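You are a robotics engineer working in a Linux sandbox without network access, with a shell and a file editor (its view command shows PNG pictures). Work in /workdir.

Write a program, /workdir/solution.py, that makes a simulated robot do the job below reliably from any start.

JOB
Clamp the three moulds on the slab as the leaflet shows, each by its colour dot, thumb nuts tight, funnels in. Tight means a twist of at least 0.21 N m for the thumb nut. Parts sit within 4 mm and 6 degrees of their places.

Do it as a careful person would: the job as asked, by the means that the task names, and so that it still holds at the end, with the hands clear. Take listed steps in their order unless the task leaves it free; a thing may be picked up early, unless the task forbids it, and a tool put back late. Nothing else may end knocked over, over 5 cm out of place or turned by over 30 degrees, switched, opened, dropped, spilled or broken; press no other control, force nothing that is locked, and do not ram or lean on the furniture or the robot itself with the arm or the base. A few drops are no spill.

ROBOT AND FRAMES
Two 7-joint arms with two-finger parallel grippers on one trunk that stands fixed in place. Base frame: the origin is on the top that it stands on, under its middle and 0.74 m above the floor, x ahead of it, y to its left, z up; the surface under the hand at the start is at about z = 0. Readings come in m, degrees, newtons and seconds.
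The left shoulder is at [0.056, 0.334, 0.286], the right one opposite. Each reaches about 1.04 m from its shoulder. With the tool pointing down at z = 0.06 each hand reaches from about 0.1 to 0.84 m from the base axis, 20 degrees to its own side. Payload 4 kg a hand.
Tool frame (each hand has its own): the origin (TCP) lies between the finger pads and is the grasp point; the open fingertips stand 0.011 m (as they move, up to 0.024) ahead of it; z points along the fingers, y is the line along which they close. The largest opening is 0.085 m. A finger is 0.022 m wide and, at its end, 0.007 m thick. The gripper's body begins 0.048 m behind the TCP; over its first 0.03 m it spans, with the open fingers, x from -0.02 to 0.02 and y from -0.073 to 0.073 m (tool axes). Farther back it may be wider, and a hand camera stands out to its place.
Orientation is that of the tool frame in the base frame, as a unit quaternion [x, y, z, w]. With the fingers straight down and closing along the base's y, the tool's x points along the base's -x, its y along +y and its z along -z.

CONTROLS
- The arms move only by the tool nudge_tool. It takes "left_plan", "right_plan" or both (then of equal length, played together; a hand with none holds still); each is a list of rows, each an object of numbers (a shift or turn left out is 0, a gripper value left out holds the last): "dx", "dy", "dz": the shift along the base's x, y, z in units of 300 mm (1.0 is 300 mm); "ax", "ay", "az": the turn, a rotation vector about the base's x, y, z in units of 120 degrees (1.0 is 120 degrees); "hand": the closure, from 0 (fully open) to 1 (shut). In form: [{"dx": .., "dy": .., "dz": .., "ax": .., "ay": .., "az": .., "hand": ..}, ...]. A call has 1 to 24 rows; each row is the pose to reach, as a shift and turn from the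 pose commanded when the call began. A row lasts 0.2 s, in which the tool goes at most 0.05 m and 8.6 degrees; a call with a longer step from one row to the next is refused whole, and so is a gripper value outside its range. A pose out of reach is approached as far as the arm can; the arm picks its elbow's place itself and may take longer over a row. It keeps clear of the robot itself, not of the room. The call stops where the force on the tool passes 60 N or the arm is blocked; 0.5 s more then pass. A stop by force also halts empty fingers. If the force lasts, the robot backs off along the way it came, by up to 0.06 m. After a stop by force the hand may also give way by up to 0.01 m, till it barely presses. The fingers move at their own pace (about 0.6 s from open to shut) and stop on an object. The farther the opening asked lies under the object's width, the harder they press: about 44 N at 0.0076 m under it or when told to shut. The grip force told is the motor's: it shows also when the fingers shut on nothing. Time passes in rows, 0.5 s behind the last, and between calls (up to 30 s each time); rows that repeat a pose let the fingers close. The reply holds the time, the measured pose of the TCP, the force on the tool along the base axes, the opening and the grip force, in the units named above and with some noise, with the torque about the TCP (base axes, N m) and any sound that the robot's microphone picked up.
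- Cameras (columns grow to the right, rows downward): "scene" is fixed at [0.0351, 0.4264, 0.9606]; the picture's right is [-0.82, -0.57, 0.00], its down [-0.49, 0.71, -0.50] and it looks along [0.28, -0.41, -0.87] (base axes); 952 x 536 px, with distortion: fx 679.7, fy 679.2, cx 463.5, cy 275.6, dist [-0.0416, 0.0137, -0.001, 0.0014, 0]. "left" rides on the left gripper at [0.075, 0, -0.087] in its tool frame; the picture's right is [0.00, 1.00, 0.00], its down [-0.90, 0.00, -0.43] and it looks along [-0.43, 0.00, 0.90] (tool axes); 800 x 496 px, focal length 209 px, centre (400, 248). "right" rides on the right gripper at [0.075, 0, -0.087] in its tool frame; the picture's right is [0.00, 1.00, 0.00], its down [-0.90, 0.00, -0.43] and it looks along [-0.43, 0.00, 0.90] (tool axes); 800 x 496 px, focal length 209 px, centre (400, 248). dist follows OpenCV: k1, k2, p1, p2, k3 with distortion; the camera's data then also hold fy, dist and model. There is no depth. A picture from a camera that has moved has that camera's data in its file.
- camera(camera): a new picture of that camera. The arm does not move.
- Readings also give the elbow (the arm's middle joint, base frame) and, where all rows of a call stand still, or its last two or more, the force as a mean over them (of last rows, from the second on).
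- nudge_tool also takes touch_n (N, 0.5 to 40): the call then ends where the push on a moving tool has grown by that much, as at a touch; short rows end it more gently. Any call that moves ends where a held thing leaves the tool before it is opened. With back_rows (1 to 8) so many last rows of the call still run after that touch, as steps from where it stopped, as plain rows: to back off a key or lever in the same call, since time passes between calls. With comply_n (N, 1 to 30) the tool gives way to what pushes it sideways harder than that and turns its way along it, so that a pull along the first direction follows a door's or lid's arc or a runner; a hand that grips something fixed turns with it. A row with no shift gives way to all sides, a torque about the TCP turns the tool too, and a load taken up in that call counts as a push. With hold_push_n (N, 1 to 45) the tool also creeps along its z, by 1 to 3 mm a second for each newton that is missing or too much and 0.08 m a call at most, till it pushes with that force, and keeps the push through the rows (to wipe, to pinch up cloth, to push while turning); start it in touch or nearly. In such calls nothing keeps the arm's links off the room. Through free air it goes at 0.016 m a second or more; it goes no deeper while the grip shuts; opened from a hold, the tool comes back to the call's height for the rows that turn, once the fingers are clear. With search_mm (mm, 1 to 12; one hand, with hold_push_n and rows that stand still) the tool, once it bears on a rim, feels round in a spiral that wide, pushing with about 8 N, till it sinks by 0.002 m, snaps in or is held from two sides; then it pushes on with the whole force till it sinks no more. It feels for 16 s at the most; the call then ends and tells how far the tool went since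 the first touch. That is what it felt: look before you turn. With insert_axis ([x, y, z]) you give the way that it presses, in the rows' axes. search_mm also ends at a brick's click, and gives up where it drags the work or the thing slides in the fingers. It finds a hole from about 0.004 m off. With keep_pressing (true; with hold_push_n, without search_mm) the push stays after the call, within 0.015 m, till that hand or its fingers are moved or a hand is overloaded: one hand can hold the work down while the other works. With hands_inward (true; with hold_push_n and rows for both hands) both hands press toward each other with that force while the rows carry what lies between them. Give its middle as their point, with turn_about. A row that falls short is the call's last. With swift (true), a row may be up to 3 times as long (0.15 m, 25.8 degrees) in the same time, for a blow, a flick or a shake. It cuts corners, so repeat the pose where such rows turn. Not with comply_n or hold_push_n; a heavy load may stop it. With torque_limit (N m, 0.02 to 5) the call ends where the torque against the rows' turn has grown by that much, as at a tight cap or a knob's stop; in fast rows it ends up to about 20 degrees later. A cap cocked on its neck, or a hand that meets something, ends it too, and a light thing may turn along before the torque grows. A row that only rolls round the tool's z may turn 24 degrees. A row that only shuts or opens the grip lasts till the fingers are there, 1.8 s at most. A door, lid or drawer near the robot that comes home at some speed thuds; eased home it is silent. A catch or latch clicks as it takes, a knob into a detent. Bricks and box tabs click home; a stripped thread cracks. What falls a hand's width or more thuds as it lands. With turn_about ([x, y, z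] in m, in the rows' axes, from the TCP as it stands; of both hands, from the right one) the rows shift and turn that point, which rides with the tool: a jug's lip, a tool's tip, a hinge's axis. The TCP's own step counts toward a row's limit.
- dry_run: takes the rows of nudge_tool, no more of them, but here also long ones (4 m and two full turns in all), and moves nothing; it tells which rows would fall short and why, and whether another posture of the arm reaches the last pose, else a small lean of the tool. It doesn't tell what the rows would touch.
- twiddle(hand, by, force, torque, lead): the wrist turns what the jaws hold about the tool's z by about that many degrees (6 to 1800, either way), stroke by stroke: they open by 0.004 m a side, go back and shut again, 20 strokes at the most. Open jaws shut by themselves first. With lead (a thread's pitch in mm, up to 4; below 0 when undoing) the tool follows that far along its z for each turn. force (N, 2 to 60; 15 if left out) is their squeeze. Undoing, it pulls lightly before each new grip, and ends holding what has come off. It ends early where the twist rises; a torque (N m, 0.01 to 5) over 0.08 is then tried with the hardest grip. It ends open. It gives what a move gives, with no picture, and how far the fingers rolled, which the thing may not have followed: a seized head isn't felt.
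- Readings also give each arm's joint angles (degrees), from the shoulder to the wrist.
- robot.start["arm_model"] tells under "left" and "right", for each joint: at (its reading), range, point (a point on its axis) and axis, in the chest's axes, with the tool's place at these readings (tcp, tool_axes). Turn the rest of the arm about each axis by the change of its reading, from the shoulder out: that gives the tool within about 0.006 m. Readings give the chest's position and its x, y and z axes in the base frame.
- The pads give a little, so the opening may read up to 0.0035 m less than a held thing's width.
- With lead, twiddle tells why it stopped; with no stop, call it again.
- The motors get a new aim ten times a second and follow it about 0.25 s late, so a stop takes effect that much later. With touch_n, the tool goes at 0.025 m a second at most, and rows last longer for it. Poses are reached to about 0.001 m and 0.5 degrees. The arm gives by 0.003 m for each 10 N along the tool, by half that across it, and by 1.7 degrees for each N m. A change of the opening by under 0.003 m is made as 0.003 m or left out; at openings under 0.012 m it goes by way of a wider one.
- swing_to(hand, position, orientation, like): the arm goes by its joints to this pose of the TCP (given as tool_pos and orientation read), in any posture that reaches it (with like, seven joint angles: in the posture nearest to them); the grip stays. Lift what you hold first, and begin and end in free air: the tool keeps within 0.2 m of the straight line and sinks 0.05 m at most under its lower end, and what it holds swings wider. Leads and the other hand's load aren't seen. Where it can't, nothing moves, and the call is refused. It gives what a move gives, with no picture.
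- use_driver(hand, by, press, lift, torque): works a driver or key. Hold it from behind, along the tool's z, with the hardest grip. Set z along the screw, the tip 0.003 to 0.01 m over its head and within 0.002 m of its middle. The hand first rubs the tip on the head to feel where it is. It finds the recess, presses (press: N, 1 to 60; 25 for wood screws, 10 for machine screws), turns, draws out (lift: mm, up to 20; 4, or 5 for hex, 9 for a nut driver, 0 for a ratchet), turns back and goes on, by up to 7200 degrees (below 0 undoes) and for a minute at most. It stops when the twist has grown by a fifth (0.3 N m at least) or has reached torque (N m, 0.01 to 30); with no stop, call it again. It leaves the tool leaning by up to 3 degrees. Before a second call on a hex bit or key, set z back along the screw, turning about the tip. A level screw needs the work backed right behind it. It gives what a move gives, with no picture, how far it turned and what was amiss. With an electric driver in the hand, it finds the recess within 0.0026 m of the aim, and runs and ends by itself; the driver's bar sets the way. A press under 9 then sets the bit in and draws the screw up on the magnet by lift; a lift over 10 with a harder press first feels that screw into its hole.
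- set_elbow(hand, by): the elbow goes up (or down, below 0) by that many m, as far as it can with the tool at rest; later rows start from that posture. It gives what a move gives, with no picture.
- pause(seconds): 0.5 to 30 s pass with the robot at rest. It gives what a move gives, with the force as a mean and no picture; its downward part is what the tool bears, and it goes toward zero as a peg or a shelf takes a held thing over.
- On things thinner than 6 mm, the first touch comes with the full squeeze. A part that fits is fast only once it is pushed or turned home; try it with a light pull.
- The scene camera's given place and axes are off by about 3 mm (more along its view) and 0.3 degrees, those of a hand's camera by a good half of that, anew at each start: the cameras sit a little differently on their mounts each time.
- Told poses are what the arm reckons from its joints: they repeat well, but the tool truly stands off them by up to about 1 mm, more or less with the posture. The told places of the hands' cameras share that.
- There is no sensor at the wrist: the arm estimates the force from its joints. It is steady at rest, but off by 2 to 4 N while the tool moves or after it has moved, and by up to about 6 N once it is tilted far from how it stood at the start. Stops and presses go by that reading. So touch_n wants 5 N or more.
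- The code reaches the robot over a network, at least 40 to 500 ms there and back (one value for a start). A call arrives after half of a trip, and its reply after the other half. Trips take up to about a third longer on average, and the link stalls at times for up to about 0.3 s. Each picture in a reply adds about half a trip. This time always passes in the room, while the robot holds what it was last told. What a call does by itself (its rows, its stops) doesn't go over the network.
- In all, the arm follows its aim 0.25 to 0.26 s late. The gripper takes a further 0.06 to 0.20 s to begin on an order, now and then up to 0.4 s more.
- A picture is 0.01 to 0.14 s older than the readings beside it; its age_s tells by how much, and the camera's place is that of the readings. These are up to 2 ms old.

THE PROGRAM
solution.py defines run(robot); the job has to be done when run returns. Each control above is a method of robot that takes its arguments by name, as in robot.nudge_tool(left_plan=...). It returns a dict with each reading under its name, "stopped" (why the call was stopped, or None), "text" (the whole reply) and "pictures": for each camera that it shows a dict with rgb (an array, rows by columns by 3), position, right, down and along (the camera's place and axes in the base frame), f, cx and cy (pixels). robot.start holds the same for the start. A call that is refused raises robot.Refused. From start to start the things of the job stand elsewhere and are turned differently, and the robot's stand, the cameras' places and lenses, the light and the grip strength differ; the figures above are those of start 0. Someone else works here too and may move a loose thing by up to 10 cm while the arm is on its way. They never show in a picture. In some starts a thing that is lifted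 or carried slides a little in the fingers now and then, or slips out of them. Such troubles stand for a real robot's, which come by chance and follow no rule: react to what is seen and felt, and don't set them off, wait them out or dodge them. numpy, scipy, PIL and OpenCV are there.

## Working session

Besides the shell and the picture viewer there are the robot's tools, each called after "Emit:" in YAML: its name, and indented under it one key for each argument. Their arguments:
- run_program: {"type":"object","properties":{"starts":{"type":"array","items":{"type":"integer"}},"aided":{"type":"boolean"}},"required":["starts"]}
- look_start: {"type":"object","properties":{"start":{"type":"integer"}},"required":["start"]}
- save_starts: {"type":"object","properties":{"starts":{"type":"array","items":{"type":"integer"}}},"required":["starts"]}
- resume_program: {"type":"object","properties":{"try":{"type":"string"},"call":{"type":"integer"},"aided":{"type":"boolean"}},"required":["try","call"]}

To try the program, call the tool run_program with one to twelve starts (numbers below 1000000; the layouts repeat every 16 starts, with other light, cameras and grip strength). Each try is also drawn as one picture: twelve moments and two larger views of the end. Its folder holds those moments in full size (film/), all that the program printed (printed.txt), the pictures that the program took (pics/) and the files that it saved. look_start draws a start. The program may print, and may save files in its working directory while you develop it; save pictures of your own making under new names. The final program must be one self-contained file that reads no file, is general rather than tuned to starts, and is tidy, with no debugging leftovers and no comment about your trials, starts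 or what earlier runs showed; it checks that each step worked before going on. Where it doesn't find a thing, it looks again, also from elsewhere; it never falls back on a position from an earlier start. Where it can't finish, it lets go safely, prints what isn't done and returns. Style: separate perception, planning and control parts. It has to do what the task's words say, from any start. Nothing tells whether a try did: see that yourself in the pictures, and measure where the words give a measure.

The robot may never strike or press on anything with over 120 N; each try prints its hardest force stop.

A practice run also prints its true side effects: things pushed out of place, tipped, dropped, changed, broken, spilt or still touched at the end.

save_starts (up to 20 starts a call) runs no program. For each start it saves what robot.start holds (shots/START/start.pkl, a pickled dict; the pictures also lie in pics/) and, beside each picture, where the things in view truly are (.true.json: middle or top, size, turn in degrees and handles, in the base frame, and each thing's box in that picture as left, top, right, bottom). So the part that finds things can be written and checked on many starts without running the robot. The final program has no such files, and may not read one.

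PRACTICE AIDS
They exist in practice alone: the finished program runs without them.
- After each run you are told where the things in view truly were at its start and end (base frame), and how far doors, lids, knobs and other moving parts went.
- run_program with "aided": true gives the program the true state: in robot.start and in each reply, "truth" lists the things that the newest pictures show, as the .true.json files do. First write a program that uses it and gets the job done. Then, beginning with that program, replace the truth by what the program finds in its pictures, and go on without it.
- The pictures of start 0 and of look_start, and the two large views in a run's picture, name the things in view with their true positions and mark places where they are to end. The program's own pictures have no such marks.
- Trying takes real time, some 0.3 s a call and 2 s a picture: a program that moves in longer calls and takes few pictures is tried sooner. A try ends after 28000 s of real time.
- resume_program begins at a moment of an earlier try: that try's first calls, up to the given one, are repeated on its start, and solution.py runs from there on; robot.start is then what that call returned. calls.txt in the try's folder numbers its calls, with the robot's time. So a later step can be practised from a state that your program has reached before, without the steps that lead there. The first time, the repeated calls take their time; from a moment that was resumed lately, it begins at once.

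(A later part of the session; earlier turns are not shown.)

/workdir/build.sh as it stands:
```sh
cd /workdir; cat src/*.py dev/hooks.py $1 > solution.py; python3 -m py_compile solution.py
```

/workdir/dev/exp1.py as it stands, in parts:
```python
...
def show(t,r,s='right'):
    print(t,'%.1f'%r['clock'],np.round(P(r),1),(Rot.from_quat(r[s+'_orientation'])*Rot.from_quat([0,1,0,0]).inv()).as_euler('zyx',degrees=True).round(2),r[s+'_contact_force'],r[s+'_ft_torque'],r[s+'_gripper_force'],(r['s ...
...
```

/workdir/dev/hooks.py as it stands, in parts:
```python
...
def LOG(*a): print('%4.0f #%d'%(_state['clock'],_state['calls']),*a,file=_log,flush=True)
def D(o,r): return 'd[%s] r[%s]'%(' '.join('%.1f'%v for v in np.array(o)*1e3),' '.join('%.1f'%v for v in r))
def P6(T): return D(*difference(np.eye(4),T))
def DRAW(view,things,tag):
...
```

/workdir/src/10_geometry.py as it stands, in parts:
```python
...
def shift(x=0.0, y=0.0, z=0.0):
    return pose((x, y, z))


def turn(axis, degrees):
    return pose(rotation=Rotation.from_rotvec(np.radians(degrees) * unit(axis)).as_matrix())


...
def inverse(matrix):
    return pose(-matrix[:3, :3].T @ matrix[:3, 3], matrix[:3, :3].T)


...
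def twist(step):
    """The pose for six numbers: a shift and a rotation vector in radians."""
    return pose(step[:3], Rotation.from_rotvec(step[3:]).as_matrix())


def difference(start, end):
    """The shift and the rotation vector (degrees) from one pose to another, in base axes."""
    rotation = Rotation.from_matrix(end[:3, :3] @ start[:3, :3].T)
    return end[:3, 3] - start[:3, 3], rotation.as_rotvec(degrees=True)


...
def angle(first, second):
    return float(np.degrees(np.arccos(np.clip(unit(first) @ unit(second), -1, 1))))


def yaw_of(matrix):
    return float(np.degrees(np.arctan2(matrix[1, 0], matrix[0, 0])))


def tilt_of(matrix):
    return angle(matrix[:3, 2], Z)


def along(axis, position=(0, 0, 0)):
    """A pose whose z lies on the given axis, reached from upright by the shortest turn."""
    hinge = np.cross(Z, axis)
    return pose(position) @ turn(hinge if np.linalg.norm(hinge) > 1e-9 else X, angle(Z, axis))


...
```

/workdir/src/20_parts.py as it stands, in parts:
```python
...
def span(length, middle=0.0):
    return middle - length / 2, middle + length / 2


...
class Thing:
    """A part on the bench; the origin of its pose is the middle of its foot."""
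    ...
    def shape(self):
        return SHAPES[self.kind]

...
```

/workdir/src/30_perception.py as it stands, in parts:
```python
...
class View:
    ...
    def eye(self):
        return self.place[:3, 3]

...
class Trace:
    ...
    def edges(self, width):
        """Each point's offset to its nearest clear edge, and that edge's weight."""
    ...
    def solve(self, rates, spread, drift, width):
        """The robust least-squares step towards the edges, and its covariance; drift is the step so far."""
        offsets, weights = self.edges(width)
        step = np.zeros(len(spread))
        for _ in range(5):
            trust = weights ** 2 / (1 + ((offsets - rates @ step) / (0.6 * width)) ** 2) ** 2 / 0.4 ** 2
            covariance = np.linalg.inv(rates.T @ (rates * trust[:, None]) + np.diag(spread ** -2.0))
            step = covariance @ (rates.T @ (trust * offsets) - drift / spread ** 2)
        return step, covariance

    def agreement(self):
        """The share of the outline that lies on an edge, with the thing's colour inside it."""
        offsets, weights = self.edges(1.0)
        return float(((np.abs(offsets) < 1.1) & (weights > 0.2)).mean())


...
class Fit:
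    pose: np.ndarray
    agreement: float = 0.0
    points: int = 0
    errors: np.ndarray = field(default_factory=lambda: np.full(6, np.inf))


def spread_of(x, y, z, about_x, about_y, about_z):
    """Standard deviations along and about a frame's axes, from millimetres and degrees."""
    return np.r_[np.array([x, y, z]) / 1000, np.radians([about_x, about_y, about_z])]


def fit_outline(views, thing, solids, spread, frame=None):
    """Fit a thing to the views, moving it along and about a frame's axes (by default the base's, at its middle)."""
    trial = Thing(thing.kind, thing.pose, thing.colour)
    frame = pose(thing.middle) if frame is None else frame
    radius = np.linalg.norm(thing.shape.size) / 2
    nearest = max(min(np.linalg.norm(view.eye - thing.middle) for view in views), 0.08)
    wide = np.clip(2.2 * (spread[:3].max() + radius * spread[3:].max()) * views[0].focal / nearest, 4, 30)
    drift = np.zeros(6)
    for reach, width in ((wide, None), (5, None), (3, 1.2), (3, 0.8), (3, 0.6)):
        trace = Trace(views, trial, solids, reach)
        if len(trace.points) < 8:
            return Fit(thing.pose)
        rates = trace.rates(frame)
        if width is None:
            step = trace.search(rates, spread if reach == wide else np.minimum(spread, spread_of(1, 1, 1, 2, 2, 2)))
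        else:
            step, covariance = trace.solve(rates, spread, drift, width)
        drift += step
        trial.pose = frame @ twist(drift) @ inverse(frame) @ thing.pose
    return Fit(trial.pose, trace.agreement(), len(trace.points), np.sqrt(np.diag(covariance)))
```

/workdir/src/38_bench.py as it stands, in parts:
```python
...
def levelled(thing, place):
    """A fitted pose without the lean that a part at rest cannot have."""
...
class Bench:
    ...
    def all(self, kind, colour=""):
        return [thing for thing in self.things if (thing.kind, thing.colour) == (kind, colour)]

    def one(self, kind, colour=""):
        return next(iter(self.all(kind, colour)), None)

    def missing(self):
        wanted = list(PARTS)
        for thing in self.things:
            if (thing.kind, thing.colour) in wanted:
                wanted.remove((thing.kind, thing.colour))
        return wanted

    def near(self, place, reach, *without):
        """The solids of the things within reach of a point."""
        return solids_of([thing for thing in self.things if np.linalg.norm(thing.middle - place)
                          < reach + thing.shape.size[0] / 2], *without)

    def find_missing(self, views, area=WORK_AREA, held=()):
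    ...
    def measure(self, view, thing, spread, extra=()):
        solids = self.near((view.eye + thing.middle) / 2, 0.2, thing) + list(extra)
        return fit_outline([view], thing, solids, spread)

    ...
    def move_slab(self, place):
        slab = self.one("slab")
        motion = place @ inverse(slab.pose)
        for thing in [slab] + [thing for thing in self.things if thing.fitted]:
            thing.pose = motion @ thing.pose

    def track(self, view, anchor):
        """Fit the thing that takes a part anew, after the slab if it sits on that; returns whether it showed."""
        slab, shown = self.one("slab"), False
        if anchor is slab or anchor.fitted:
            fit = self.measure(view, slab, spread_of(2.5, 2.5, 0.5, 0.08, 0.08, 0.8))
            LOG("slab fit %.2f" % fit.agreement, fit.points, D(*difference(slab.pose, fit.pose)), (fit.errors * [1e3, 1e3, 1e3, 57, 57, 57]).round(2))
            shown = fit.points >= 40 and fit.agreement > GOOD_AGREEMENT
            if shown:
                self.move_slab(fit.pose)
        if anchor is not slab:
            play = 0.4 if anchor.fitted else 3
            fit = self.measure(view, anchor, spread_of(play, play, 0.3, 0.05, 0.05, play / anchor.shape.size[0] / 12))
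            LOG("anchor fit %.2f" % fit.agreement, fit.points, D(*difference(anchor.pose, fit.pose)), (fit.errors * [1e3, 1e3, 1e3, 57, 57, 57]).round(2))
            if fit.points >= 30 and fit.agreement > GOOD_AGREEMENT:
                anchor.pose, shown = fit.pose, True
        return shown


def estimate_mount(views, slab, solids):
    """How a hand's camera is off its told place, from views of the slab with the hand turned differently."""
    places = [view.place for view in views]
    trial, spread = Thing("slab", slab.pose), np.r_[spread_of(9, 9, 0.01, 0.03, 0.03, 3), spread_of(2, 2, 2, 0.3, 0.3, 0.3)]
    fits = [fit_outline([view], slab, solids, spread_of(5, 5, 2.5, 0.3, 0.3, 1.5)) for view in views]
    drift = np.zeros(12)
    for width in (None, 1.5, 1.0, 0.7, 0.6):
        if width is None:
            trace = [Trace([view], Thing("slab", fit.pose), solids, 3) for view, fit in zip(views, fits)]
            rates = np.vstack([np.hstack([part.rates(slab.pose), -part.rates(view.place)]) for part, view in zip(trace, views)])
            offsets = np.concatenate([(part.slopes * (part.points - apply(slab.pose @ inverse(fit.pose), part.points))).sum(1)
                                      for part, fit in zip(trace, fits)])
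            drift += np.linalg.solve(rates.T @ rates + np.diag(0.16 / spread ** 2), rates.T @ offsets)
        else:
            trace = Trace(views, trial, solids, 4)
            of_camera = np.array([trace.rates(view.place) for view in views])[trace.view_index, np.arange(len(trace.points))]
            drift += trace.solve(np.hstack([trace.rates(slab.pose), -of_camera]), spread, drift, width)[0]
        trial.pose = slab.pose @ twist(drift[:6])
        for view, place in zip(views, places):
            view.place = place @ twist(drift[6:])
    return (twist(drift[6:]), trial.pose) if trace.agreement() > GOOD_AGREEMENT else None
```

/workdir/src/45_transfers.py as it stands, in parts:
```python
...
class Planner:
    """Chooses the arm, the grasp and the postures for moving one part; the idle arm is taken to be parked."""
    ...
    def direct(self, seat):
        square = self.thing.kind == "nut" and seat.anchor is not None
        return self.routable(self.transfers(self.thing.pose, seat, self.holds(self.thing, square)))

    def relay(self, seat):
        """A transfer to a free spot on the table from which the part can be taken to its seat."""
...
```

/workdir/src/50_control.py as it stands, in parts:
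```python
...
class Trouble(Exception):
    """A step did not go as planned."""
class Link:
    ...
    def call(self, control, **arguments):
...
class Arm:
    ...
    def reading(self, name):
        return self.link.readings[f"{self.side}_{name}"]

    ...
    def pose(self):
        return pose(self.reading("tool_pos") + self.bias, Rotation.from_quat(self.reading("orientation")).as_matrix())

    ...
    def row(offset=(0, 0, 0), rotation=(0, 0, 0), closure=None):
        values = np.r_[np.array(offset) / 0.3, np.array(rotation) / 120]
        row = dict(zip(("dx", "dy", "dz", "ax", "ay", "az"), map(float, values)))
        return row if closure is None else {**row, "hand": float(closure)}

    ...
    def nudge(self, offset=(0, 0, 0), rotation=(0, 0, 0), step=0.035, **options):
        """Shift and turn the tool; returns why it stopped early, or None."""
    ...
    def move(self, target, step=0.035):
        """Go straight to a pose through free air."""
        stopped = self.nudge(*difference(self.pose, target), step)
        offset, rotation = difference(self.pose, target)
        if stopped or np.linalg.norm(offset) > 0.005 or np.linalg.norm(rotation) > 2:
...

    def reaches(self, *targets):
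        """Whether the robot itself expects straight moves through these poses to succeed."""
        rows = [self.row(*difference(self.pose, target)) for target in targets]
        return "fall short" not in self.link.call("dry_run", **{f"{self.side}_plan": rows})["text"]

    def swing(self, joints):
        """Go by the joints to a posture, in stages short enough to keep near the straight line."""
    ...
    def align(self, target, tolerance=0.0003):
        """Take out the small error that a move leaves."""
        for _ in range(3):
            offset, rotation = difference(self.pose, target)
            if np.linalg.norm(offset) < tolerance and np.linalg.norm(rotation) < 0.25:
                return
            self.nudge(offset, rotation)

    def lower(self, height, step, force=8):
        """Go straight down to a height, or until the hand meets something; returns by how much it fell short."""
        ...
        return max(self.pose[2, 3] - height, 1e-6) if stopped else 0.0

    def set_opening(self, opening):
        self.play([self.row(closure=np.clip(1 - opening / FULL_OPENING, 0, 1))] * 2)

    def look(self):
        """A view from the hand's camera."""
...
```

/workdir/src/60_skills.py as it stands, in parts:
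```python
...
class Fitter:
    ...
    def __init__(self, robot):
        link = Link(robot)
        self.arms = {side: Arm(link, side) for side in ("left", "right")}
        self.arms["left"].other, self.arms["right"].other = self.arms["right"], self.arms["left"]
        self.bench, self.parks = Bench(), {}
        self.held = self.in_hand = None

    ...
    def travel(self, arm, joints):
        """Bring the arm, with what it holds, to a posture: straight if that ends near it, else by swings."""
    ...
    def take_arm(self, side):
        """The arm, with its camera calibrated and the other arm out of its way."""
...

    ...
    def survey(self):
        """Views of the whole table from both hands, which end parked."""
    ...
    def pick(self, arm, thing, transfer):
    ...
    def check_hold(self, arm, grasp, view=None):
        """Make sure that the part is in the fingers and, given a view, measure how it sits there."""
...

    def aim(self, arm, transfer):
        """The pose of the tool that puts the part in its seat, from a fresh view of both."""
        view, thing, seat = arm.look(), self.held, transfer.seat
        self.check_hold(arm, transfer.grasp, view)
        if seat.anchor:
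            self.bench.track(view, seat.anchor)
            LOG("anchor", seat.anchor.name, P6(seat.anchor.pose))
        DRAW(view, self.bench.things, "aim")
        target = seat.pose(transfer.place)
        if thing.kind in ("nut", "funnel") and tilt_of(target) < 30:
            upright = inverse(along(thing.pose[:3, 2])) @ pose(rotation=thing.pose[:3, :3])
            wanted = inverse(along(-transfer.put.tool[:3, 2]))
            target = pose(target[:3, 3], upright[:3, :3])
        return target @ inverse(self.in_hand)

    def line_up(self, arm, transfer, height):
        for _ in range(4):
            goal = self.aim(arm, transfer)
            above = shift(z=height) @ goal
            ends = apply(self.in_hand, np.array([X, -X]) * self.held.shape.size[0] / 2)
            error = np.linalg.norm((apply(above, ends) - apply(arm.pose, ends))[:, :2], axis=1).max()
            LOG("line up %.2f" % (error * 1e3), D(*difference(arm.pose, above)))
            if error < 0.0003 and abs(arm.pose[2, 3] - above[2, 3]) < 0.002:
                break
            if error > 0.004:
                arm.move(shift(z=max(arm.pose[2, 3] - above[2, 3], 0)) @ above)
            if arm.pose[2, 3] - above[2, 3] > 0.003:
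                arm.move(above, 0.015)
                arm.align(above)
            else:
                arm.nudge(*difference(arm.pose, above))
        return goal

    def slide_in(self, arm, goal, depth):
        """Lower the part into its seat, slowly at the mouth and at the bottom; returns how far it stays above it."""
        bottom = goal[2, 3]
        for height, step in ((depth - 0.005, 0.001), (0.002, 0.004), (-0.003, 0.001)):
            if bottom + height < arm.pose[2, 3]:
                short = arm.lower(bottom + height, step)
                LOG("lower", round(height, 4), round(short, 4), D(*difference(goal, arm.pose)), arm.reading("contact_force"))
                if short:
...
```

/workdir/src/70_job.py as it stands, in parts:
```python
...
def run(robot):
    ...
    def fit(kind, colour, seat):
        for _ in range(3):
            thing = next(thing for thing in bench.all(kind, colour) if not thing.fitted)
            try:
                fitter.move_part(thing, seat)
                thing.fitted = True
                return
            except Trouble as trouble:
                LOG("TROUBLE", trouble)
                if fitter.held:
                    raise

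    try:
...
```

```bash
cd /workdir; python3 - <<'EOF'
import re
def sub(path, old, new):
    s=open(path).read(); assert s.count(old)==1,(path,old,s.count(old)); open(path,'w').write(s.replace(old,new))
sub('src/30_perception.py','''    errors: np.ndarray = field(default_factory=lambda: np.full(6, np.inf))
''','''    errors: np.ndarray = field(default_factory=lambda: np.full(6, np.inf))
    cautious: np.ndarray = None  # the pose moved only in the ways that the view shows well
''')
sub('src/30_perception.py','''    return Fit(trial.pose, trace.agreement(), len(trace.points), np.sqrt(np.diag(covariance)))
''','''    prior = np.diag((spread / 2.5) ** 2)
    cautious = frame @ twist(prior @ np.linalg.solve(prior + 20 * covariance, drift)) @ inverse(frame) @ thing.pose
    return Fit(trial.pose, trace.agreement(), len(trace.points), np.sqrt(np.diag(covariance)), cautious)
''')
s=open('src/38_bench.py').read()
a=s.index('    def track(self'); b=s.index('def estimate_mount')
s=s[:a]+'''    def sight(self, view, anchor):
        """The pose of the thing that takes a part, as this view shows it; None if it is not there."""
        slab, motion, shown = self.one("slab"), np.eye(4), False
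        steps = [(slab, 2.5)] if anchor is slab or anchor.fitted else []
        steps += [(anchor, 1 if anchor.fitted else 2.5)] if anchor is not slab else []
        for thing, play in steps:
            trial = Thing(thing.kind, motion @ thing.pose, thing.colour)
            solids = self.near((view.eye + thing.middle) / 2, 0.2, thing)
            fit = fit_outline([view], trial, solids, spread_of(play, play, 0.5, 0.08, 0.08, min(play / thing.shape.size[0] / 10, 2)))
            LOG("sight", thing.name, "%.2f" % fit.agreement, fit.points, D(*difference(trial.pose, fit.pose)), fit.points and D(*difference(trial.pose, fit.cautious)), (fit.errors * [1e3, 1e3, 1e3, 57, 57, 57]).round(2))
            if fit.points >= 25 and fit.agreement > GOOD_AGREEMENT:
                motion, shown = fit.cautious @ inverse(thing.pose), True
            elif fit.points >= 60 and not shown:
                return None
        return motion @ anchor.pose

    def is_seated(self, view, thing, seat, place):
        """Fit the slab and a part just put down anew; returns whether the part sits in its seat."""
        slab = self.one("slab")
        if seat.anchor is slab or (seat.anchor and seat.anchor.fitted):
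            fit = self.measure(view, slab, spread_of(3, 3, 0.5, 0.08, 0.08, 1.2))
            LOG("after: slab %.2f" % fit.agreement, fit.points, D(*difference(slab.pose, fit.pose)))
            if fit.points >= 40 and fit.agreement > GOOD_AGREEMENT:
                self.move_slab(levelled(slab, fit.pose) if False else pose(fit.pose[:3, 3] * [1, 1, 0]) @ turn(Z, yaw_of(fit.pose)))
        wanted = thing.pose = seat.pose(place)
        lean = 0.2 / thing.shape.size[0]
        fit = self.measure(view, thing, spread_of(1.5, 1.5, 2.5, min(lean, 3), min(lean, 3), 15 if thing.kind == "nut" else min(lean, 3)))
        ends = thing.shape.edges[::4, :3]
        LOG("after:", thing.name, "%.2f" % fit.agreement, fit.points, D(*difference(wanted, fit.pose)), (fit.errors * [1e3, 1e3, 1e3, 57, 57, 57]).round(2))
        if fit.agreement > GOOD_AGREEMENT:
            thing.pose = levelled(thing, fit.pose)
            if tilt_of(thing.pose) < 1:
                thing.pose[2, 3] = wanted[2, 3]
        return True


'''+s[b:]
open('src/38_bench.py','w').write(s)

sub('src/50_control.py','''    def reaches(self, *targets):
        """Whether the robot itself expects straight moves through these poses to succeed."""
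        rows = [self.row(*difference(self.pose, target)) for target in targets]
        return "fall short" not in self.link.call("dry_run", **{f"{self.side}_plan": rows})["text"]

''','')
sub('src/50_control.py','''    def set_opening(''','''    def feel_in(self, width):
        """Let the held part bear lightly on a rim and feel round, so many millimetres wide, until it sinks."""
        self.play([self.row()] * 2, hold_push_n=8, search_mm=width, insert_axis=[0, 0, -1])

    def set_opening(''')

s=open('src/60_skills.py').read()
a=s.index('    def aim(self')
s=s[:a]+'''    def aim(self, arm, transfer):
        """The pose of the tool that puts the part in its seat, from a fresh view of both."""
        view, thing, seat = arm.look(), self.held, transfer.seat
        self.check_hold(arm, transfer.grasp, view)
        base = self.bench.sight(view, seat.anchor) if seat.anchor else np.eye(4)
        DRAW(view, self.bench.things, "aim")
        if base is None:
            raise Trouble(f"the {seat.anchor.name} is not where it was")
        target = base @ transfer.place
        if thing.kind in ("nut", "funnel") and tilt_of(target) < 30:
            upright = inverse(along(thing.pose[:3, 2])) @ pose(rotation=thing.pose[:3, :3])
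            target = pose(target[:3, 3], upright[:3, :3])
        return target @ inverse(self.in_hand)

    def line_up(self, arm, transfer, height):
        """Bring the held part to a height above its seat; returns the tool's pose for the seat itself."""
        for _ in range(3):
            goal = self.aim(arm, transfer)
            above = shift(z=height) @ goal
            offset, rotation = difference(arm.pose, above)
            LOG("line up", D(offset, rotation))
            if np.linalg.norm(offset[:2]) > 0.004 or np.linalg.norm(rotation) > 2:
                arm.move(shift(z=max(-offset[2], 0)) @ above)
            if np.linalg.norm(offset) < 0.003 and np.linalg.norm(rotation) < 1.5:
                arm.align(above)
                break
            arm.move(above, 0.015)
        return goal

    def slide_in(self, arm, goal, depth):
        """Lower the part into its seat, feeling round where it catches; returns whether it got to the bottom."""
        bottom = goal[2, 3]
        for attempt in range(4):
            for height, step in ((depth - 0.005, 0.001), (0.003, 0.002), (-0.002, 0.001)):
                if bottom + height < arm.pose[2, 3] and arm.lower(bottom + height, step):
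                    break
            LOG("lowered", D(*difference(goal, arm.pose)), arm.reading("contact_force"))
            if arm.pose[2, 3] - bottom < 0.0018:
                return True
            if attempt < 3:
                arm.feel_in(3)
                LOG("felt", D(*difference(goal, arm.pose)), arm.reading("contact_force"))
        return False

    def put(self, arm, transfer):
        thing, seat = self.held, transfer.seat
        self.travel(arm, transfer.put.joints)
        for _ in range(3):
            goal = self.line_up(arm, transfer, seat.depth + 0.005)
            if self.slide_in(arm, goal, seat.depth):
                break
            DRAW(arm.look(), self.bench.things, "stuck")
            arm.nudge((0, 0, goal[2, 3] + seat.depth + 0.01 - arm.pose[2, 3]), step=0.008)
        else:
            raise Trouble(f"the {thing.name} does not go in")
        self.let_go(arm, transfer)

    def let_go(self, arm, transfer):
        thing = self.held
        arm.set_opening(transfer.put.opening)
        self.held = None
        arm.nudge((0, 0, transfer.put.rise), step=0.02)
        view = arm.look()
        self.bench.is_seated(view, thing, transfer.seat, transfer.place)
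        DRAW(view, self.bench.things, "after")

    def screw_on(self, arm, transfer):
        thing, seat = self.held, transfer.seat
        self.travel(arm, transfer.put.joints)
        goal = self.line_up(arm, transfer, seat.depth + 0.004)
        short = arm.lower(goal[2, 3] + 0.003, 0.001)
        LOG("nut touch", short, D(*difference(goal, arm.pose)), arm.reading("contact_force"))
        DRAW(arm.look(), self.bench.things, "nut")
        for _ in range(4):
            reply = arm.link.call("twiddle", hand=arm.side, by=1800, force=15, torque=0.32, lead=1.25)
            LOG("twiddle", reply["text"].split("clock")[0], D(*difference(goal, arm.pose)))
            DRAW(arm.look(), self.bench.things, "nut")
            if reply["stopped"]:
                break
        self.let_go(arm, transfer)

    def recover(self):
        """After a trouble, give up a part that is no longer in the fingers and look for it."""
        arm, thing = self.working, self.held
        if thing and arm.opening < 0.02:
            LOG("DROPPED", thing.name, P6(arm.pose))
            self.bench.things.remove(thing)
            self.held = None
            arm.set_opening(FULL_OPENING)
            place = (arm.pose @ self.in_hand)[:3, 3]
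            arm.nudge((0, 0, max(0.17 - arm.pose[2, 3], 0)))
            self.look_for(arm, place)

    def look_for(self, arm, place):
        views = [arm.look()]
        area = [span(0.5, middle) for middle in place[:2]]
        self.bench.find_missing(views, area)
        DRAW(views[-1], self.bench.things, "search")
        if self.bench.missing():
            self.bench.find_missing(views + self.survey())

    def move_part(self, thing, seat):
        for _ in range(3):
            chains = {side: arm.chain for side, arm in self.arms.items()}
            planner = Planner(self.bench, chains, self.parks, {side: arm.joints for side, arm in self.arms.items()}, thing)
            transfer = planner.direct(seat) or planner.relay(seat)
            if transfer is None:
                raise Trouble(f"no way to move the {thing.name}")
            LOG("=== transfer", thing.name, transfer.side, round(transfer.cost, 1), transfer.seat is seat, "lean %.0f %.0f" % (angle(transfer.pick.tool[:3, 2], -Z), angle(transfer.put.tool[:3, 2], -Z)))
            arm = self.working = self.take_arm(transfer.side)
            self.pick(arm, thing, transfer)
            if thing.kind == "nut" and transfer.seat is seat:
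                self.screw_on(arm, transfer)
            else:
                self.put(arm, transfer)
            if transfer.seat is seat:
                return


'''
s=s.replace("self.held = self.in_hand = None","self.held = self.in_hand = self.working = None")
open('src/60_skills.py','w').write(s)
sub('src/70_job.py','''        for _ in range(3):
            thing = next(thing for thing in bench.all(kind, colour) if not thing.fitted)
''','''        for _ in range(5):
            if bench.missing():
                bench.find_missing(fitter.survey())
            thing = next((thing for thing in bench.all(kind, colour) if not thing.fitted), None)
            if thing is None:
                raise Trouble(f"no {colour} {kind}")
''')
sub('src/70_job.py','''                if fitter.held:
                    raise
''','''                fitter.recover()
                if fitter.held:
                    raise
        raise Trouble(f"gave up on {colour} {kind}")
''')
EOF
bash build.sh
```

```text
(no output)
```

Emit:
run_program:
  starts: [172,166,164,165]
  aided: true

```text
start 172: the program ran to its end; ended at 1151 s after 461 calls; force stops 0; side effects: none; picture: runs/012_start172/film.png
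truly, at the start (base frame, m): clamping slab middle [0.218, 0.005, 0.045], turned -43.0 degrees; pocket frame middle [0.463, 0.017, 0.023], turned 95.0 degrees; clamp bar middle [0.252, -0.223, 0.006], turned 167.0 degrees; pink mould block middle [0.522, 0.393, 0.015], turned 146.0 degrees; pink mould cover middle [0.511, 0.303, 0.011], turned -81.0 degrees; small funnel middle [0.26, -0.376, 0.022], turned -98.0 degrees; blue mould block middle [0.238, 0.336, 0.015], turned -12.0 degrees; blue mould cover middle [0.122, 0.212, 0.011], turned 79.0 degrees; small funnel middle [0.371, -0.365, 0.033], turned -91.0 degrees; yellow mould block middle [0.44, 0.243, 0.015], turned 89.0 degrees; yellow mould cover middle [0.326, 0.326, 0.011], turned -80.0 degrees; small funnel middle [0.44, -0.318, 0.022], turned 112.0 degrees; thumb nut middle [0.398, -0.461, 0.009], turned 37.0 degrees; thumb nut middle [0.489, -0.467, 0.009], turned 71.0 degrees; leaflet middle [0.639, -0.13, 0.133], turned -91.0 degrees; wood stain tin middle [0.68, 0.45, 0.059], turned -78.0 degrees
truly, at the end (base frame, m): clamping slab middle [0.218, 0.005, 0.045], turned -42.0 degrees; pocket frame middle [0.218, 0.004, 0.045], turned 137.0 degrees; clamp bar middle [0.218, 0.004, 0.074], turned 137.0 degrees; pink mould block middle [0.174, 0.045, 0.037], turned 137.0 degrees; pink mould cover middle [0.174, 0.045, 0.057], turned 139.0 degrees; small funnel middle [0.052, -0.178, 0.012], turned 41.0 degrees; blue mould block middle [0.218, 0.003, 0.037], turned -43.0 degrees; blue mould cover middle [0.218, 0.003, 0.057], turned -43.0 degrees; small funnel middle [0.262, -0.037, 0.086], turned -70.0 degrees; yellow mould block middle [0.262, -0.037, 0.037], turned 137.0 degrees; yellow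 mould cover middle [0.261, -0.037, 0.057], turned -42.0 degrees; small funnel middle [0.218, 0.004, 0.086], turned 130.0 degrees; thumb nut middle [0.308, -0.077, 0.088], turned 113.0 degrees; thumb nut middle [0.128, 0.088, 0.088], turned 144.0 degrees; funnel holder middle [0.371, -0.365, 0.014], turned -91.0 degrees; leaflet middle [0.639, -0.13, 0.133], turned -91.0 degrees
not done: gave up on  funnel

start 166: the program ran to its end; ended at 1125 s after 463 calls; force stops 0; side effects: none; picture: runs/012_start166/film.png
truly, at the start (base frame, m): clamping slab middle [0.272, 0.144, 0.045], turned 122.0 degrees; pocket frame middle [0.335, 0.36, 0.023], turned 2.0 degrees; clamp bar middle [0.378, -0.066, 0.006], turned 6.0 degrees; pink mould block middle [0.487, 0.158, 0.015], turned -141.0 degrees; pink mould cover middle [0.142, 0.628, 0.011], turned -29.0 degrees; small funnel middle [0.29, -0.243, 0.022], turned 59.0 degrees; blue mould block middle [0.587, 0.388, 0.015], turned -87.0 degrees; blue mould cover middle [0.45, 0.471, 0.011], turned 133.0 degrees; small funnel middle [0.361, -0.229, 0.022], turned 3.0 degrees; yellow mould block middle [0.475, 0.258, 0.015], turned -167.0 degrees; yellow mould cover middle [0.295, 0.455, 0.011], turned 148.0 degrees; small funnel middle [0.52, -0.224, 0.022], turned -80.0 degrees; thumb nut middle [0.446, -0.362, 0.009], turned -106.0 degrees; thumb nut middle [0.602, -0.257, 0.009], turned -152.0 degrees; funnel holder middle [0.37, -0.17, 0.014], turned -90.0 degrees; leaflet middle [0.648, 0.077, 0.133], turned -87.0 degrees
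truly, at the end (base frame, m): clamping slab middle [0.27, 0.143, 0.045], turned 123.0 degrees; pocket frame middle [0.271, 0.144, 0.045], turned -57.0 degrees; clamp bar middle [0.27, 0.144, 0.074], turned -57.0 degrees; pink mould block middle [0.303, 0.094, 0.037], turned 123.0 degrees; pink mould cover middle [0.303, 0.095, 0.057], turned -57.0 degrees; small funnel middle [0.302, 0.093, 0.086], turned 121.0 degrees; blue mould block middle [0.271, 0.145, 0.037], turned 123.0 degrees; blue mould cover middle [0.271, 0.146, 0.057], turned 123.0 degrees; small funnel middle [0.238, 0.193, 0.086], turned 5.0 degrees; yellow mould block middle [0.238, 0.195, 0.037], turned -57.0 degrees; yellow mould cover middle [0.238, 0.196, 0.057], turned 124.0 degrees; small funnel middle [0.27, 0.144, 0.086], turned -78.0 degrees; thumb nut middle [0.204, 0.246, 0.088], turned -50.0 degrees; thumb nut middle [0.336, 0.04, 0.088], turned -170.0 degrees; funnel holder middle [0.37, -0.17, 0.014], turned -90.0 degrees; leaflet middle [0.648, 0.077, 0.133], turned -87.0 degrees

start 164: the program ran to its end; ended at 776 s after 337 calls; force stops 0; side effects: mould bar is still touched; picture: runs/012_start164/film.png
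truly, at the start (base frame, m): clamping slab middle [0.272, 0.069, 0.045], turned 176.0 degrees; pocket frame middle [0.134, 0.526, 0.023], turned -67.0 degrees; clamp bar middle [0.389, -0.34, 0.006], turned 12.0 degrees; pink mould block middle [0.412, 0.312, 0.015], turned 70.0 degrees; pink mould cover middle [0.287, 0.244, 0.011], turned 17.0 degrees; small funnel middle [0.198, -0.066, 0.022], turned -172.0 degrees; blue mould block middle [0.423, 0.491, 0.015], turned 99.0 degrees; blue mould cover middle [0.453, 0.572, 0.011], turned 83.0 degrees; small funnel middle [0.292, -0.048, 0.022], turned 170.0 degrees; yellow mould block middle [0.155, 0.241, 0.015], turned -142.0 degrees; yellow mould cover middle [0.327, 0.556, 0.011], turned 6.0 degrees; small funnel middle [0.325, -0.157, 0.022], turned -146.0 degrees; thumb nut middle [0.175, -0.218, 0.009], turned -136.0 degrees; thumb nut middle [0.461, -0.15, 0.009], turned -99.0 degrees; leaflet middle [0.591, 0.096, 0.133], turned -89.0 degrees; funnel holder middle [0.32, -0.12, 0.014], turned -90.0 degrees
truly, at the end (base frame, m): clamping slab middle [0.272, 0.069, 0.045], turned 176.0 degrees; pocket frame middle [0.272, 0.07, 0.045], turned 176.0 degrees; clamp bar middle [0.272, 0.068, 0.107], turned 177.0 degrees; pink mould block middle [0.332, 0.066, 0.037], turned -4.0 degrees; pink mould cover middle [0.333, 0.066, 0.057], turned -4.0 degrees; small funnel middle [0.198, -0.066, 0.022], turned -172.0 degrees; blue mould block middle [0.271, 0.07, 0.037], turned -4.0 degrees; blue mould cover middle [0.27, 0.074, 0.06], turned -7.0 degrees; small funnel middle [0.292, -0.048, 0.022], turned 170.0 degrees; yellow mould block middle [0.211, 0.074, 0.037], turned 176.0 degrees; yellow mould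 cover middle [0.211, 0.074, 0.057], turned 177.0 degrees; small funnel middle [0.325, -0.157, 0.022], turned -146.0 degrees; thumb nut middle [0.175, -0.218, 0.009], turned -136.0 degrees; thumb nut middle [0.461, -0.15, 0.009], turned -99.0 degrees; funnel holder middle [0.32, -0.12, 0.014], turned -90.0 degrees; leaflet middle [0.591, 0.096, 0.133], turned -89.0 degrees
not done: the bar does not go in

start 165: the program ran to its end; ended at 461 s after 245 calls; force stops 0; side effects: none; picture: runs/012_start165/film.png
truly, at the start (base frame, m): clamping slab middle [0.229, 0.057, 0.045], turned -46.0 degrees; pocket frame middle [0.454, 0.151, 0.023], turned -90.0 degrees; clamp bar middle [0.252, -0.146, 0.006], turned -1.0 degrees; pink mould block middle [0.365, 0.287, 0.015], turned -22.0 degrees; pink mould cover middle [0.206, 0.42, 0.011], turned 41.0 degrees; blue mould block middle [0.359, 0.396, 0.015], turned -131.0 degrees; blue mould cover middle [0.258, 0.276, 0.011], turned -10.0 degrees; small funnel middle [0.308, -0.243, 0.033], turned -87.0 degrees; yellow mould block middle [0.649, 0.39, 0.015], turned 69.0 degrees; yellow mould cover middle [0.237, 0.568, 0.011], turned 165.0 degrees; small funnel middle [0.412, -0.273, 0.022], turned -169.0 degrees; thumb nut middle [0.359, -0.374, 0.009], turned -173.0 degrees; leaflet middle [0.651, -0.048, 0.133], turned -89.0 degrees; wood stain tin middle [0.68, 0.55, 0.059], turned -78.0 degrees; funnel holder middle [0.308, -0.243, 0.014], turned -87.0 degrees
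truly, at the end (base frame, m): clamping slab middle [0.229, 0.057, 0.045], turned -47.0 degrees; pocket frame middle [0.229, 0.057, 0.045], turned -47.0 degrees; clamp bar middle [0.252, -0.146, 0.006], turned -1.0 degrees; pink mould block middle [0.188, 0.101, 0.037], turned -47.0 degrees; pink mould cover middle [0.306, 0.452, 0.021], turned 159.0 degrees; blue mould block middle [0.229, 0.058, 0.037], turned 133.0 degrees; blue mould cover middle [0.258, 0.276, 0.011], turned -10.0 degrees; small funnel middle [0.308, -0.243, 0.033], turned -87.0 degrees; yellow mould block middle [0.27, 0.014, 0.037], turned -47.0 degrees; yellow mould cover middle [0.237, 0.568, 0.011], turned 165.0 degrees; small funnel middle [0.412, -0.273, 0.022], turned -169.0 degrees; thumb nut middle [0.182, -0.419, 0.009], turned -119.0 degrees; thumb nut middle [0.359, -0.374, 0.009], turned -173.0 degrees
not done: no pink cover
```

```bash
cd /workdir; grep -v "pic o\|in hand\|pick \|at grasp\|sight\|line up" runs/012_start166/log.txt | cut -c1-210 | sed 's/stopped nudge_tool stopped in//; s/; the commanded.*//; s/the force on the tool changed by as much as was asked/touch/' | awk '/transfer bar/{f=1} f'
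```

```text
 477 #265 === transfer bar right 0.8 True lean 0 0
 505 #282 gripped 0.032 0.0322 42.7 [-0.4, -1.4, -0.8]
 523 #294    row 6 (right hand): touch
 523 #294 lowered d[0.6 0.0 3.2] r[0.2 -0.3 -0.3] [-0.8, -3.1, 1.3]
 536 #295    row 2 (right hand): it sank and bears again, or is held from two sides
 536 #295 felt d[-0.6 1.1 0.6] r[-1.1 -0.9 0.2] [0.6, -2.0, 1.7]
 537 #296 lowered d[-0.5 1.2 0.6] r[-1.1 -0.9 0.1] [0.1, -2.1, 4.3]
 540 #299 after: slab 0.98 131 d[0.8 0.7 0.0] r[0.0 0.0 0.0]
 540 #299 after: bar 0.95 167 d[-0.8 0.7 1.3] r[0.2 -0.0 -0.0] [0.08 0.08 0.16 0.32 0.5  0.04]
 540 #299 === transfer nut right 0.5 True lean 0 0
 558 #314 gripped 0.0308 0.0285 42.6 [0.0, -0.3, -1.4]
 570 #324    row 13 (right hand): touch
 570 #324 nut touch 0.004420151675979714 d[-0.3 -0.5 7.4] r[-0.3 -0.3 -0.0] [0.1, -1.6, -0.6]
 636 #326 twiddle  d[-0.8 -0.5 5.3] r[-0.2 0.6 170.3]
 695 #328 twiddle  d[-0.6 -1.3 3.8] r[0.6 -0.4 170.9]
 760 #330   stopped twiddle the twist at the wrist rose to the torque asked for
 760 #330 twiddle  d[-0.9 -0.7 3.4] r[0.8 0.6 -44.5]
 763 #334 after: slab 0.98 170 d[0.5 0.4 0.3] r[-0.0 -0.0 0.0]
 763 #334 after: nut 0.98 64 d[-0.3 -0.4 0.7] r[-0.7 -0.1 -20.6] [0.57 0.23 1.23 1.7  1.93 2.34]
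 763 #334 === transfer nut right 1.3 True lean 0 0
 781 #349 gripped 0.0299 0.0285 42.4 [-1.5, -0.7, -1.0]
 794 #359    row 13 (right hand): touch
 794 #359 nut touch 0.004502239935267036 d[-0.7 -0.3 7.5] r[0.2 -0.1 0.0] [-0.3, -1.6, 0.6]
 856 #361 twiddle  d[-0.8 0.7 4.6] r[0.0 0.2 -140.5]
 928 #363 twiddle  d[-1.4 -0.3 3.4] r[-0.8 -0.8 -140.7]
 980 #365   stopped twiddle the twist at the wrist rose to the torque asked for
 980 #365 twiddle  d[-2.0 -1.2 2.1] r[-0.7 -0.3 30.4]
 983 #369 after: slab 0.99 166 d[-0.7 -0.7 0.3] r[0.0 0.0 -0.1]
 983 #369 after: nut 0.98 64 d[-0.1 -0.1 0.4] r[0.9 -0.8 -22.9] [0.28 0.46 1.07 1.6  1.62 1.78]
 983 #369 === transfer funnel right 0.5 True lean 0 0
1006 #384 gripped 0.0361 0.036 42.5 [-1.7, 1.0, -1.4]
1022 #396 lowered d[-0.2 0.5 1.4] r[-0.0 0.1 0.1] [-2.5, -2.0, 4.8]
1024 #399 after: slab 0.98 179 d[-0.1 0.4 -0.1] r[0.0 -0.0 0.0]
1024 #399 after: funnel 1.00 50 d[0.3 -0.5 2.8] r[0.4 1.0 0.0] [0.69 0.48 0.54 1.38 2.07 2.98]
1024 #399 === transfer funnel right 0.5 True lean 0 0
1048 #414 gripped 0.0357 0.036 42.8 [-1.8, 1.0, -1.2]
1063 #426 lowered d[0.6 0.6 1.4] r[-0.0 0.4 -0.0] [-1.4, -1.4, 5.1]
1066 #429 after: slab 0.99 163 d[0.3 0.0 0.1] r[0.0 0.0 0.0]
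1066 #429 after: funnel 1.00 50 d[0.3 -0.5 2.6] r[-0.7 1.0 0.0] [0.68 0.56 0.63 1.7  2.01 2.98]
1066 #429 === transfer funnel left 0.8 True lean 0 0
1106 #447 gripped 0.0361 0.036 42.5 [1.2, -2.3, 0.1]
1122 #460    row 6 (left hand): touch
1122 #460 lowered d[0.1 0.1 1.5] r[0.0 -0.1 -0.2] [1.3, -0.9, -0.8]
1124 #463 after: slab 0.77 111 d[-0.2 -1.3 -0.3] r[-0.0 -0.0 0.1]
1124 #463 after: funnel 0.96 50 d[-0.2 -0.2 3.7] r[0.3 -1.0 0.0] [0.69 0.53 0.55 1.49 1.94 2.98]
```

View /workdir/runs/012_start166/film.png

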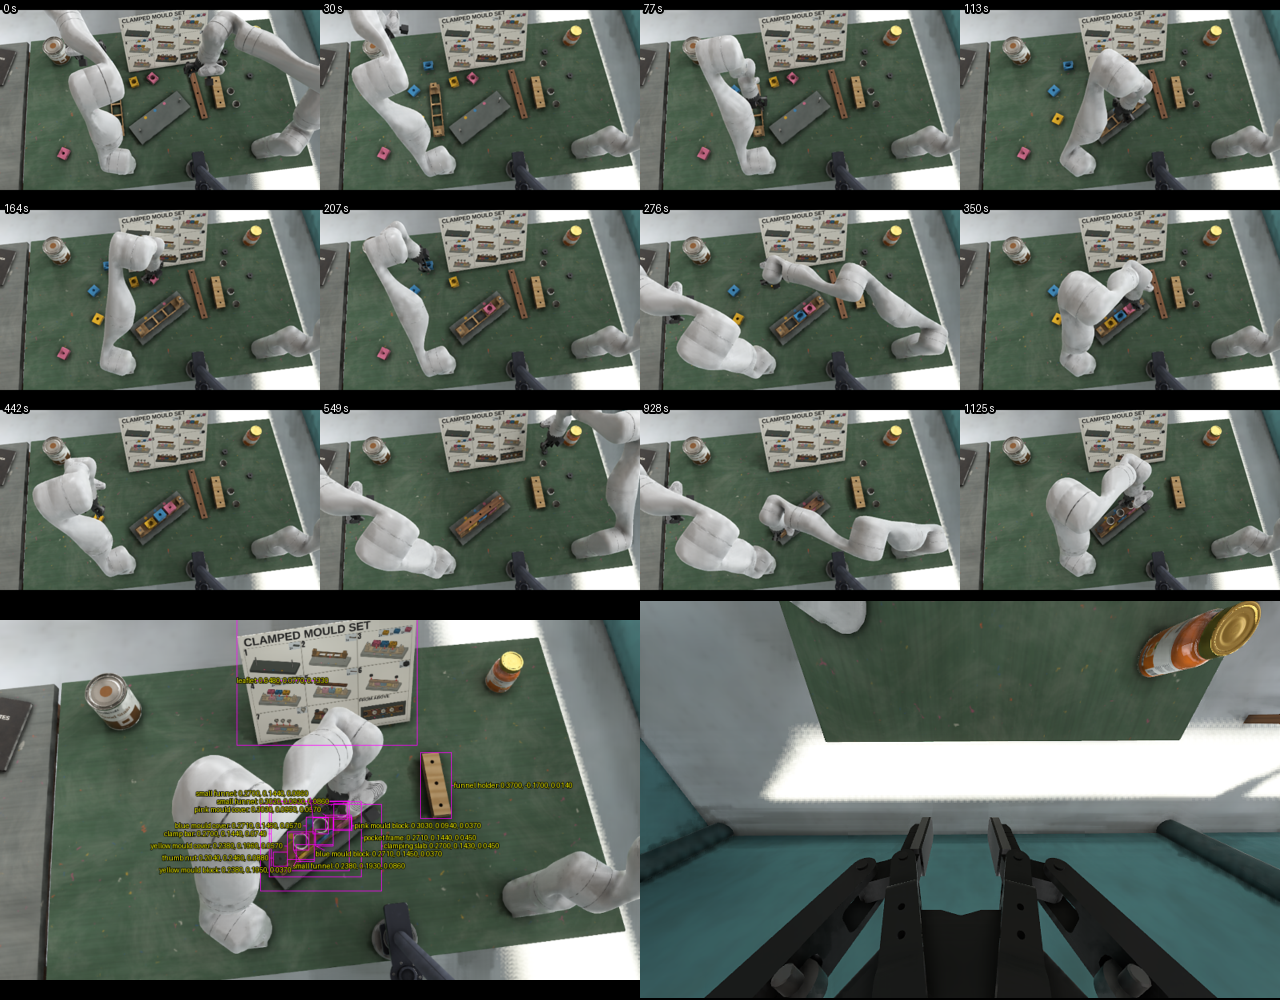

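```bash
cd /workdir; cat > dev/show.sh <<'EOF'
# usage: show.sh log [from-regex] [exclude-regex]
grep -v "${3:-pic o\|in hand\|pick \|at grasp\|sight\|line up}" $1 | sed 's/stopped nudge_tool stopped in//; s/; the commanded.*//; s/the force on the tool changed by as much as was asked/touch/; s/it sank and bears again, or is held from two sides/sank/; s/ hand)/)/; s/ \[0\.[0-9 .]*\]$//' | cut -c1-170 | awk "/${2:-.}/{f=1} f"
EOF
bash dev/show.sh runs/012_start172/log.txt 'transfer funnel' 'pic o\|sight\|line up\|in hand'| tail -52; echo; bash dev/show.sh runs/012_start165/log.txt 'pink cover' 'xxx'; echo;  bash dev/show.sh runs/012_start164/log.txt 'transfer blue cover' 'pic o\|pick \|at grasp' | head -24
```

```text
 991 #377 === transfer funnel right 0.6 True lean 0 0
1001 #380 pick funnel True d[-0.1 -0.5 -0.0] r[0.0 -0.0 -0.0]
1003 #382 pick funnel True d[0.2 -0.6 0.0] r[0.0 0.0 -0.0]
1010 #388 at grasp d[-0.2 0.3 -0.3] r[0.0 0.1 0.0]
1012 #389 gripped 0.0356 0.036 25.9 [-0.8, 0.9, -0.6]
1029 #401    row 6 (right): touch
1029 #401 lowered d[0.8 0.2 1.9] r[-0.1 0.3 0.0] [-1.9, 0.6, 1.3]
1037 #402    row 2 (right): sank
1037 #402 felt d[-1.4 -1.6 2.1] r[1.0 -0.7 0.4] [-1.5, 1.2, -0.5]
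1038 #403    row 5 (right): touch
1038 #403 lowered d[-1.3 -1.7 2.1] r[0.9 -0.7 0.4] [-1.1, 0.8, -1.0]
1056 #404 felt d[-0.9 -1.2 1.8] r[0.3 -0.9 0.1] [-0.9, 5.6, 6.2]
1057 #405    row 4 (right): touch
1057 #405 lowered d[-0.8 -1.2 1.8] r[0.4 -0.7 0.8] [-1.8, 1.0, -0.6]
1060 #408 after: slab 0.99 140 d[0.7 -0.5 0.2] r[-0.0 0.0 0.0]
1060 #408 after: funnel 0.98 50 d[0.1 -0.9 2.7] r[0.5 0.4 0.0]
1060 #408 === transfer funnel right 0.6 True lean 0 0
1070 #411 pick funnel True d[0.3 0.2 0.0] r[0.0 0.0 0.0]
1071 #413 pick funnel True d[0.6 0.1 0.0] r[0.0 0.0 -0.0]
1080 #420 at grasp d[0.1 -0.3 0.0] r[0.2 -0.1 -0.1]
1081 #421 gripped 0.0356 0.036 25.7 [-1.2, 0.2, 0.7]
1099 #434    row 5 (right): touch
1099 #434 lowered d[0.2 0.2 1.7] r[-0.2 0.3 -0.0] [-0.7, -0.2, -0.4]
1102 #437 after: slab 0.98 126 d[0.1 0.1 0.0] r[-0.0 -0.0 -0.0]
1102 #437 after: funnel 0.98 50 d[0.3 -0.5 2.6] r[-0.3 0.9 0.0]
1102 #437 === transfer funnel left 1.9 True lean 15 15
1129 #443 pick funnel True d[-0.3 -1.7 0.0] r[-0.0 -0.0 0.0]
1130 #445 pick funnel True d[-1.1 -2.4 0.0] r[0.0 0.0 0.0]
1141 #454 at grasp d[-0.4 0.9 -0.1] r[0.1 0.1 0.2]
1143 #455 gripped 0.036 0.036 26.1 [-1.4, -2.0, 1.7]
1148 #458   stopped swing_to stopped (left): the held thing left the tool
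1148 #458   TEXT  [[1.0, 0.0001, 0.0], [-0.0001, 1.0, 0.0], [0.0, 0.0, 1.0]] heard: thud stopped (left): the held thing left the tool
1148 #458 TROUBLE the left arm did not finish its swing (stopped (left): the held thing left the tool
1148 #458 DROPPED funnel d[262.6 -225.3 214.2] r[43.9 -163.4 4.8]
1151 #461 TROUBLE no way to move the funnel
1151 #461 TROUBLE no way to move the funnel
1151 #461 TROUBLE no way to move the funnel
1151 #461 TROUBLE no way to move the funnel

 358 #180 === transfer pink cover left 3.7 True lean 30 30
 371 #183   pic o024
 371 #183 pick pink cover True d[0.5 0.1 0.0] r[-0.0 0.0 0.2]
 372 #185   pic o025
 372 #185 pick pink cover False d[0.5 0.1 0.0] r[-0.0 0.0 0.2]
 372 #185 TROUBLE the pink cover is not where it was
 372 #185 === transfer pink cover left 3.3 True lean 30 30
 376 #188   pic o026
 376 #188 pick pink cover False d[0.0 0.0 0.0] r[0.0 0.0 0.0]
 376 #188 TROUBLE the pink cover is not where it was
 376 #188 === transfer pink cover left 3.5 True lean 30 30
 380 #191   pic o027
 380 #191 pick pink cover True d[-0.2 0.1 0.0] r[0.0 -0.0 0.3]
 382 #193   pic o028
 382 #193 pick pink cover True d[-0.9 -0.8 0.0] r[0.0 -0.0 0.1]
 391 #202 at grasp d[-0.1 -0.0 0.2] r[0.0 -0.5 0.4]
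 393 #203 gripped 0.0403 0.0421 29.1 [-0.2, -1.8, -0.4]
 395 #205 in hand d[-0.9 0.2 1.8] r[0.1 -0.6 0.2] agr 0.87 63
 398 #206   stopped swing_to stopped (left): the held thing left the tool
 398 #206 TROUBLE the left arm did not finish its swing (stopped (left): the held thing left the tool
 398 #206 DROPPED pink cover d[253.1 383.7 144.4] r[169.8 20.0 -45.3]
 400 #209   pic o029

 421 #194 === transfer blue cover left 0.6 True lean 0 0
 454 #209 gripped 0.0408 0.0421 20.4 [1.9, 1.8, 1.4]
 456 #211 in hand d[0.1 0.2 3.0] r[-0.1 -1.3 0.2] agr 0.81 68
 462 #213 in hand d[-0.4 0.1 3.9] r[-0.2 -3.2 0.1] agr 0.79 68
 462 #213 sight slab 0.96 135 d[0.8 0.8 -0.3] r[0.0 -0.0 0.1] d[0.7 0.6 -0.0] r[-0.0 -0.0 -0.0]
 462 #213 sight blue block 0.55 22 d[0.1 1.0 0.0] r[-0.0 0.0 -0.4] d[0.0 0.2 0.0] r[-0.0 0.0 -0.1]
 462 #213 line up d[0.7 0.1 -56.1] r[0.2 3.3 -0.1]
 466 #216 in hand d[-0.4 0.2 3.3] r[-0.2 -1.9 0.2] agr 0.74 68
 466 #216 sight slab 0.99 84 d[0.6 0.9 -0.1] r[-0.0 -0.0 0.1] d[0.3 0.7 -0.0] r[0.0 -0.0 -0.0]
 466 #216 sight blue block 0.00 0 d[0.0 0.0 0.0] r[0.0 0.0 0.0] 0 [inf inf inf inf inf inf]
 466 #216 line up d[-0.6 -0.2 -2.9] r[0.2 -1.5 -0.2]
 472 #220    row 5 (left): touch
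 472 #220 lowered d[-0.4 1.2 4.9] r[0.6 -0.7 -0.2] [-1.3, 0.3, 3.0]
 490 #221 felt d[1.9 -0.2 3.5] r[0.1 -0.5 -2.3] [0.1, -0.2, 6.2]
 492 #222    row 3 (left): touch
 492 #222 lowered d[1.9 -0.5 4.0] r[0.4 -0.4 -2.7] [0.4, 0.0, 0.9]
 509 #223 felt d[2.4 0.2 3.5] r[0.5 -0.3 -3.3] [0.2, 1.4, 6.8]
 514 #226 lowered d[3.5 -0.9 1.6] r[0.5 -0.4 -3.2] [-1.4, 1.4, 19.1]
 519 #229 after: slab 0.97 153 d[0.7 0.7 -0.3] r[0.0 -0.0 0.1]
 519 #229 after: blue cover 0.74 90 d[-0.5 0.6 4.7] r[-4.4 1.7 -1.2]
 519 #229 === transfer yellow cover left 1.4 True lean 0 0
 545 #244 gripped 0.0408 0.0421 20.7 [-0.2, 0.1, -1.2]
 547 #246 in hand d[-1.5 0.4 2.2] r[-0.1 -1.2 0.0] agr 0.94 69
 553 #248 in hand d[-1.9 0.2 3.0] r[-0.1 -0.9 -0.2] agr 0.88 67
```

```bash
cd /workdir; cat > dev/tile.py <<'EOF'
import sys,cv2,numpy as np
# tile.py out cols x0 y0 x1 y1 scale files...
out,cols,x0,y0,x1,y1,k=sys.argv[1],*map(int,sys.argv[2:7]),float(sys.argv[7])
ims=[]
for f in sys.argv[8:]:
    im=cv2.resize(cv2.imread(f)[y0:y1,x0:x1],None,fx=k,fy=k,interpolation=cv2.INTER_AREA if k<1 else cv2.INTER_CUBIC)
    cv2.putText(im,f.split('start')[-1][:22],(4,14),0,0.45,(255,255,0),1); ims.append(im)
while len(ims)%cols: ims.append(0*ims[0])
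cv2.imwrite(out,np.vstack([np.hstack(ims[i:i+cols]) for i in range(0,len(ims),cols)]))
EOF
grep -A14 "transfer blue cover" runs/012_start164/log.txt | grep pic; grep "#21[36] .*pic\|#229 .*pic" runs/012_start164/log.txt; python3 dev/tile.py /tmp/a.png 3 300 280 800 720 0.9 runs/012_start165/o02[45]*.jpg runs/012_start165/o029*.jpg $(grep "#21[36] .*pic\|#229 .*pic" runs/012_start164/log.txt | awk '{print "runs/012_start164/"$4"_*.jpg"}')
```

```text
 439 #199   pic o028
 439 #199 pick blue cover True d[0.1 -0.3 0.0] r[0.0 0.0 -0.2]
 441 #201   pic o029
 441 #201 pick blue cover True d[0.2 0.2 0.0] r[0.0 0.0 -0.4]
 462 #213   pic o030
 462 #213   pic o030
 466 #216   pic o031
 519 #229   pic o032
```

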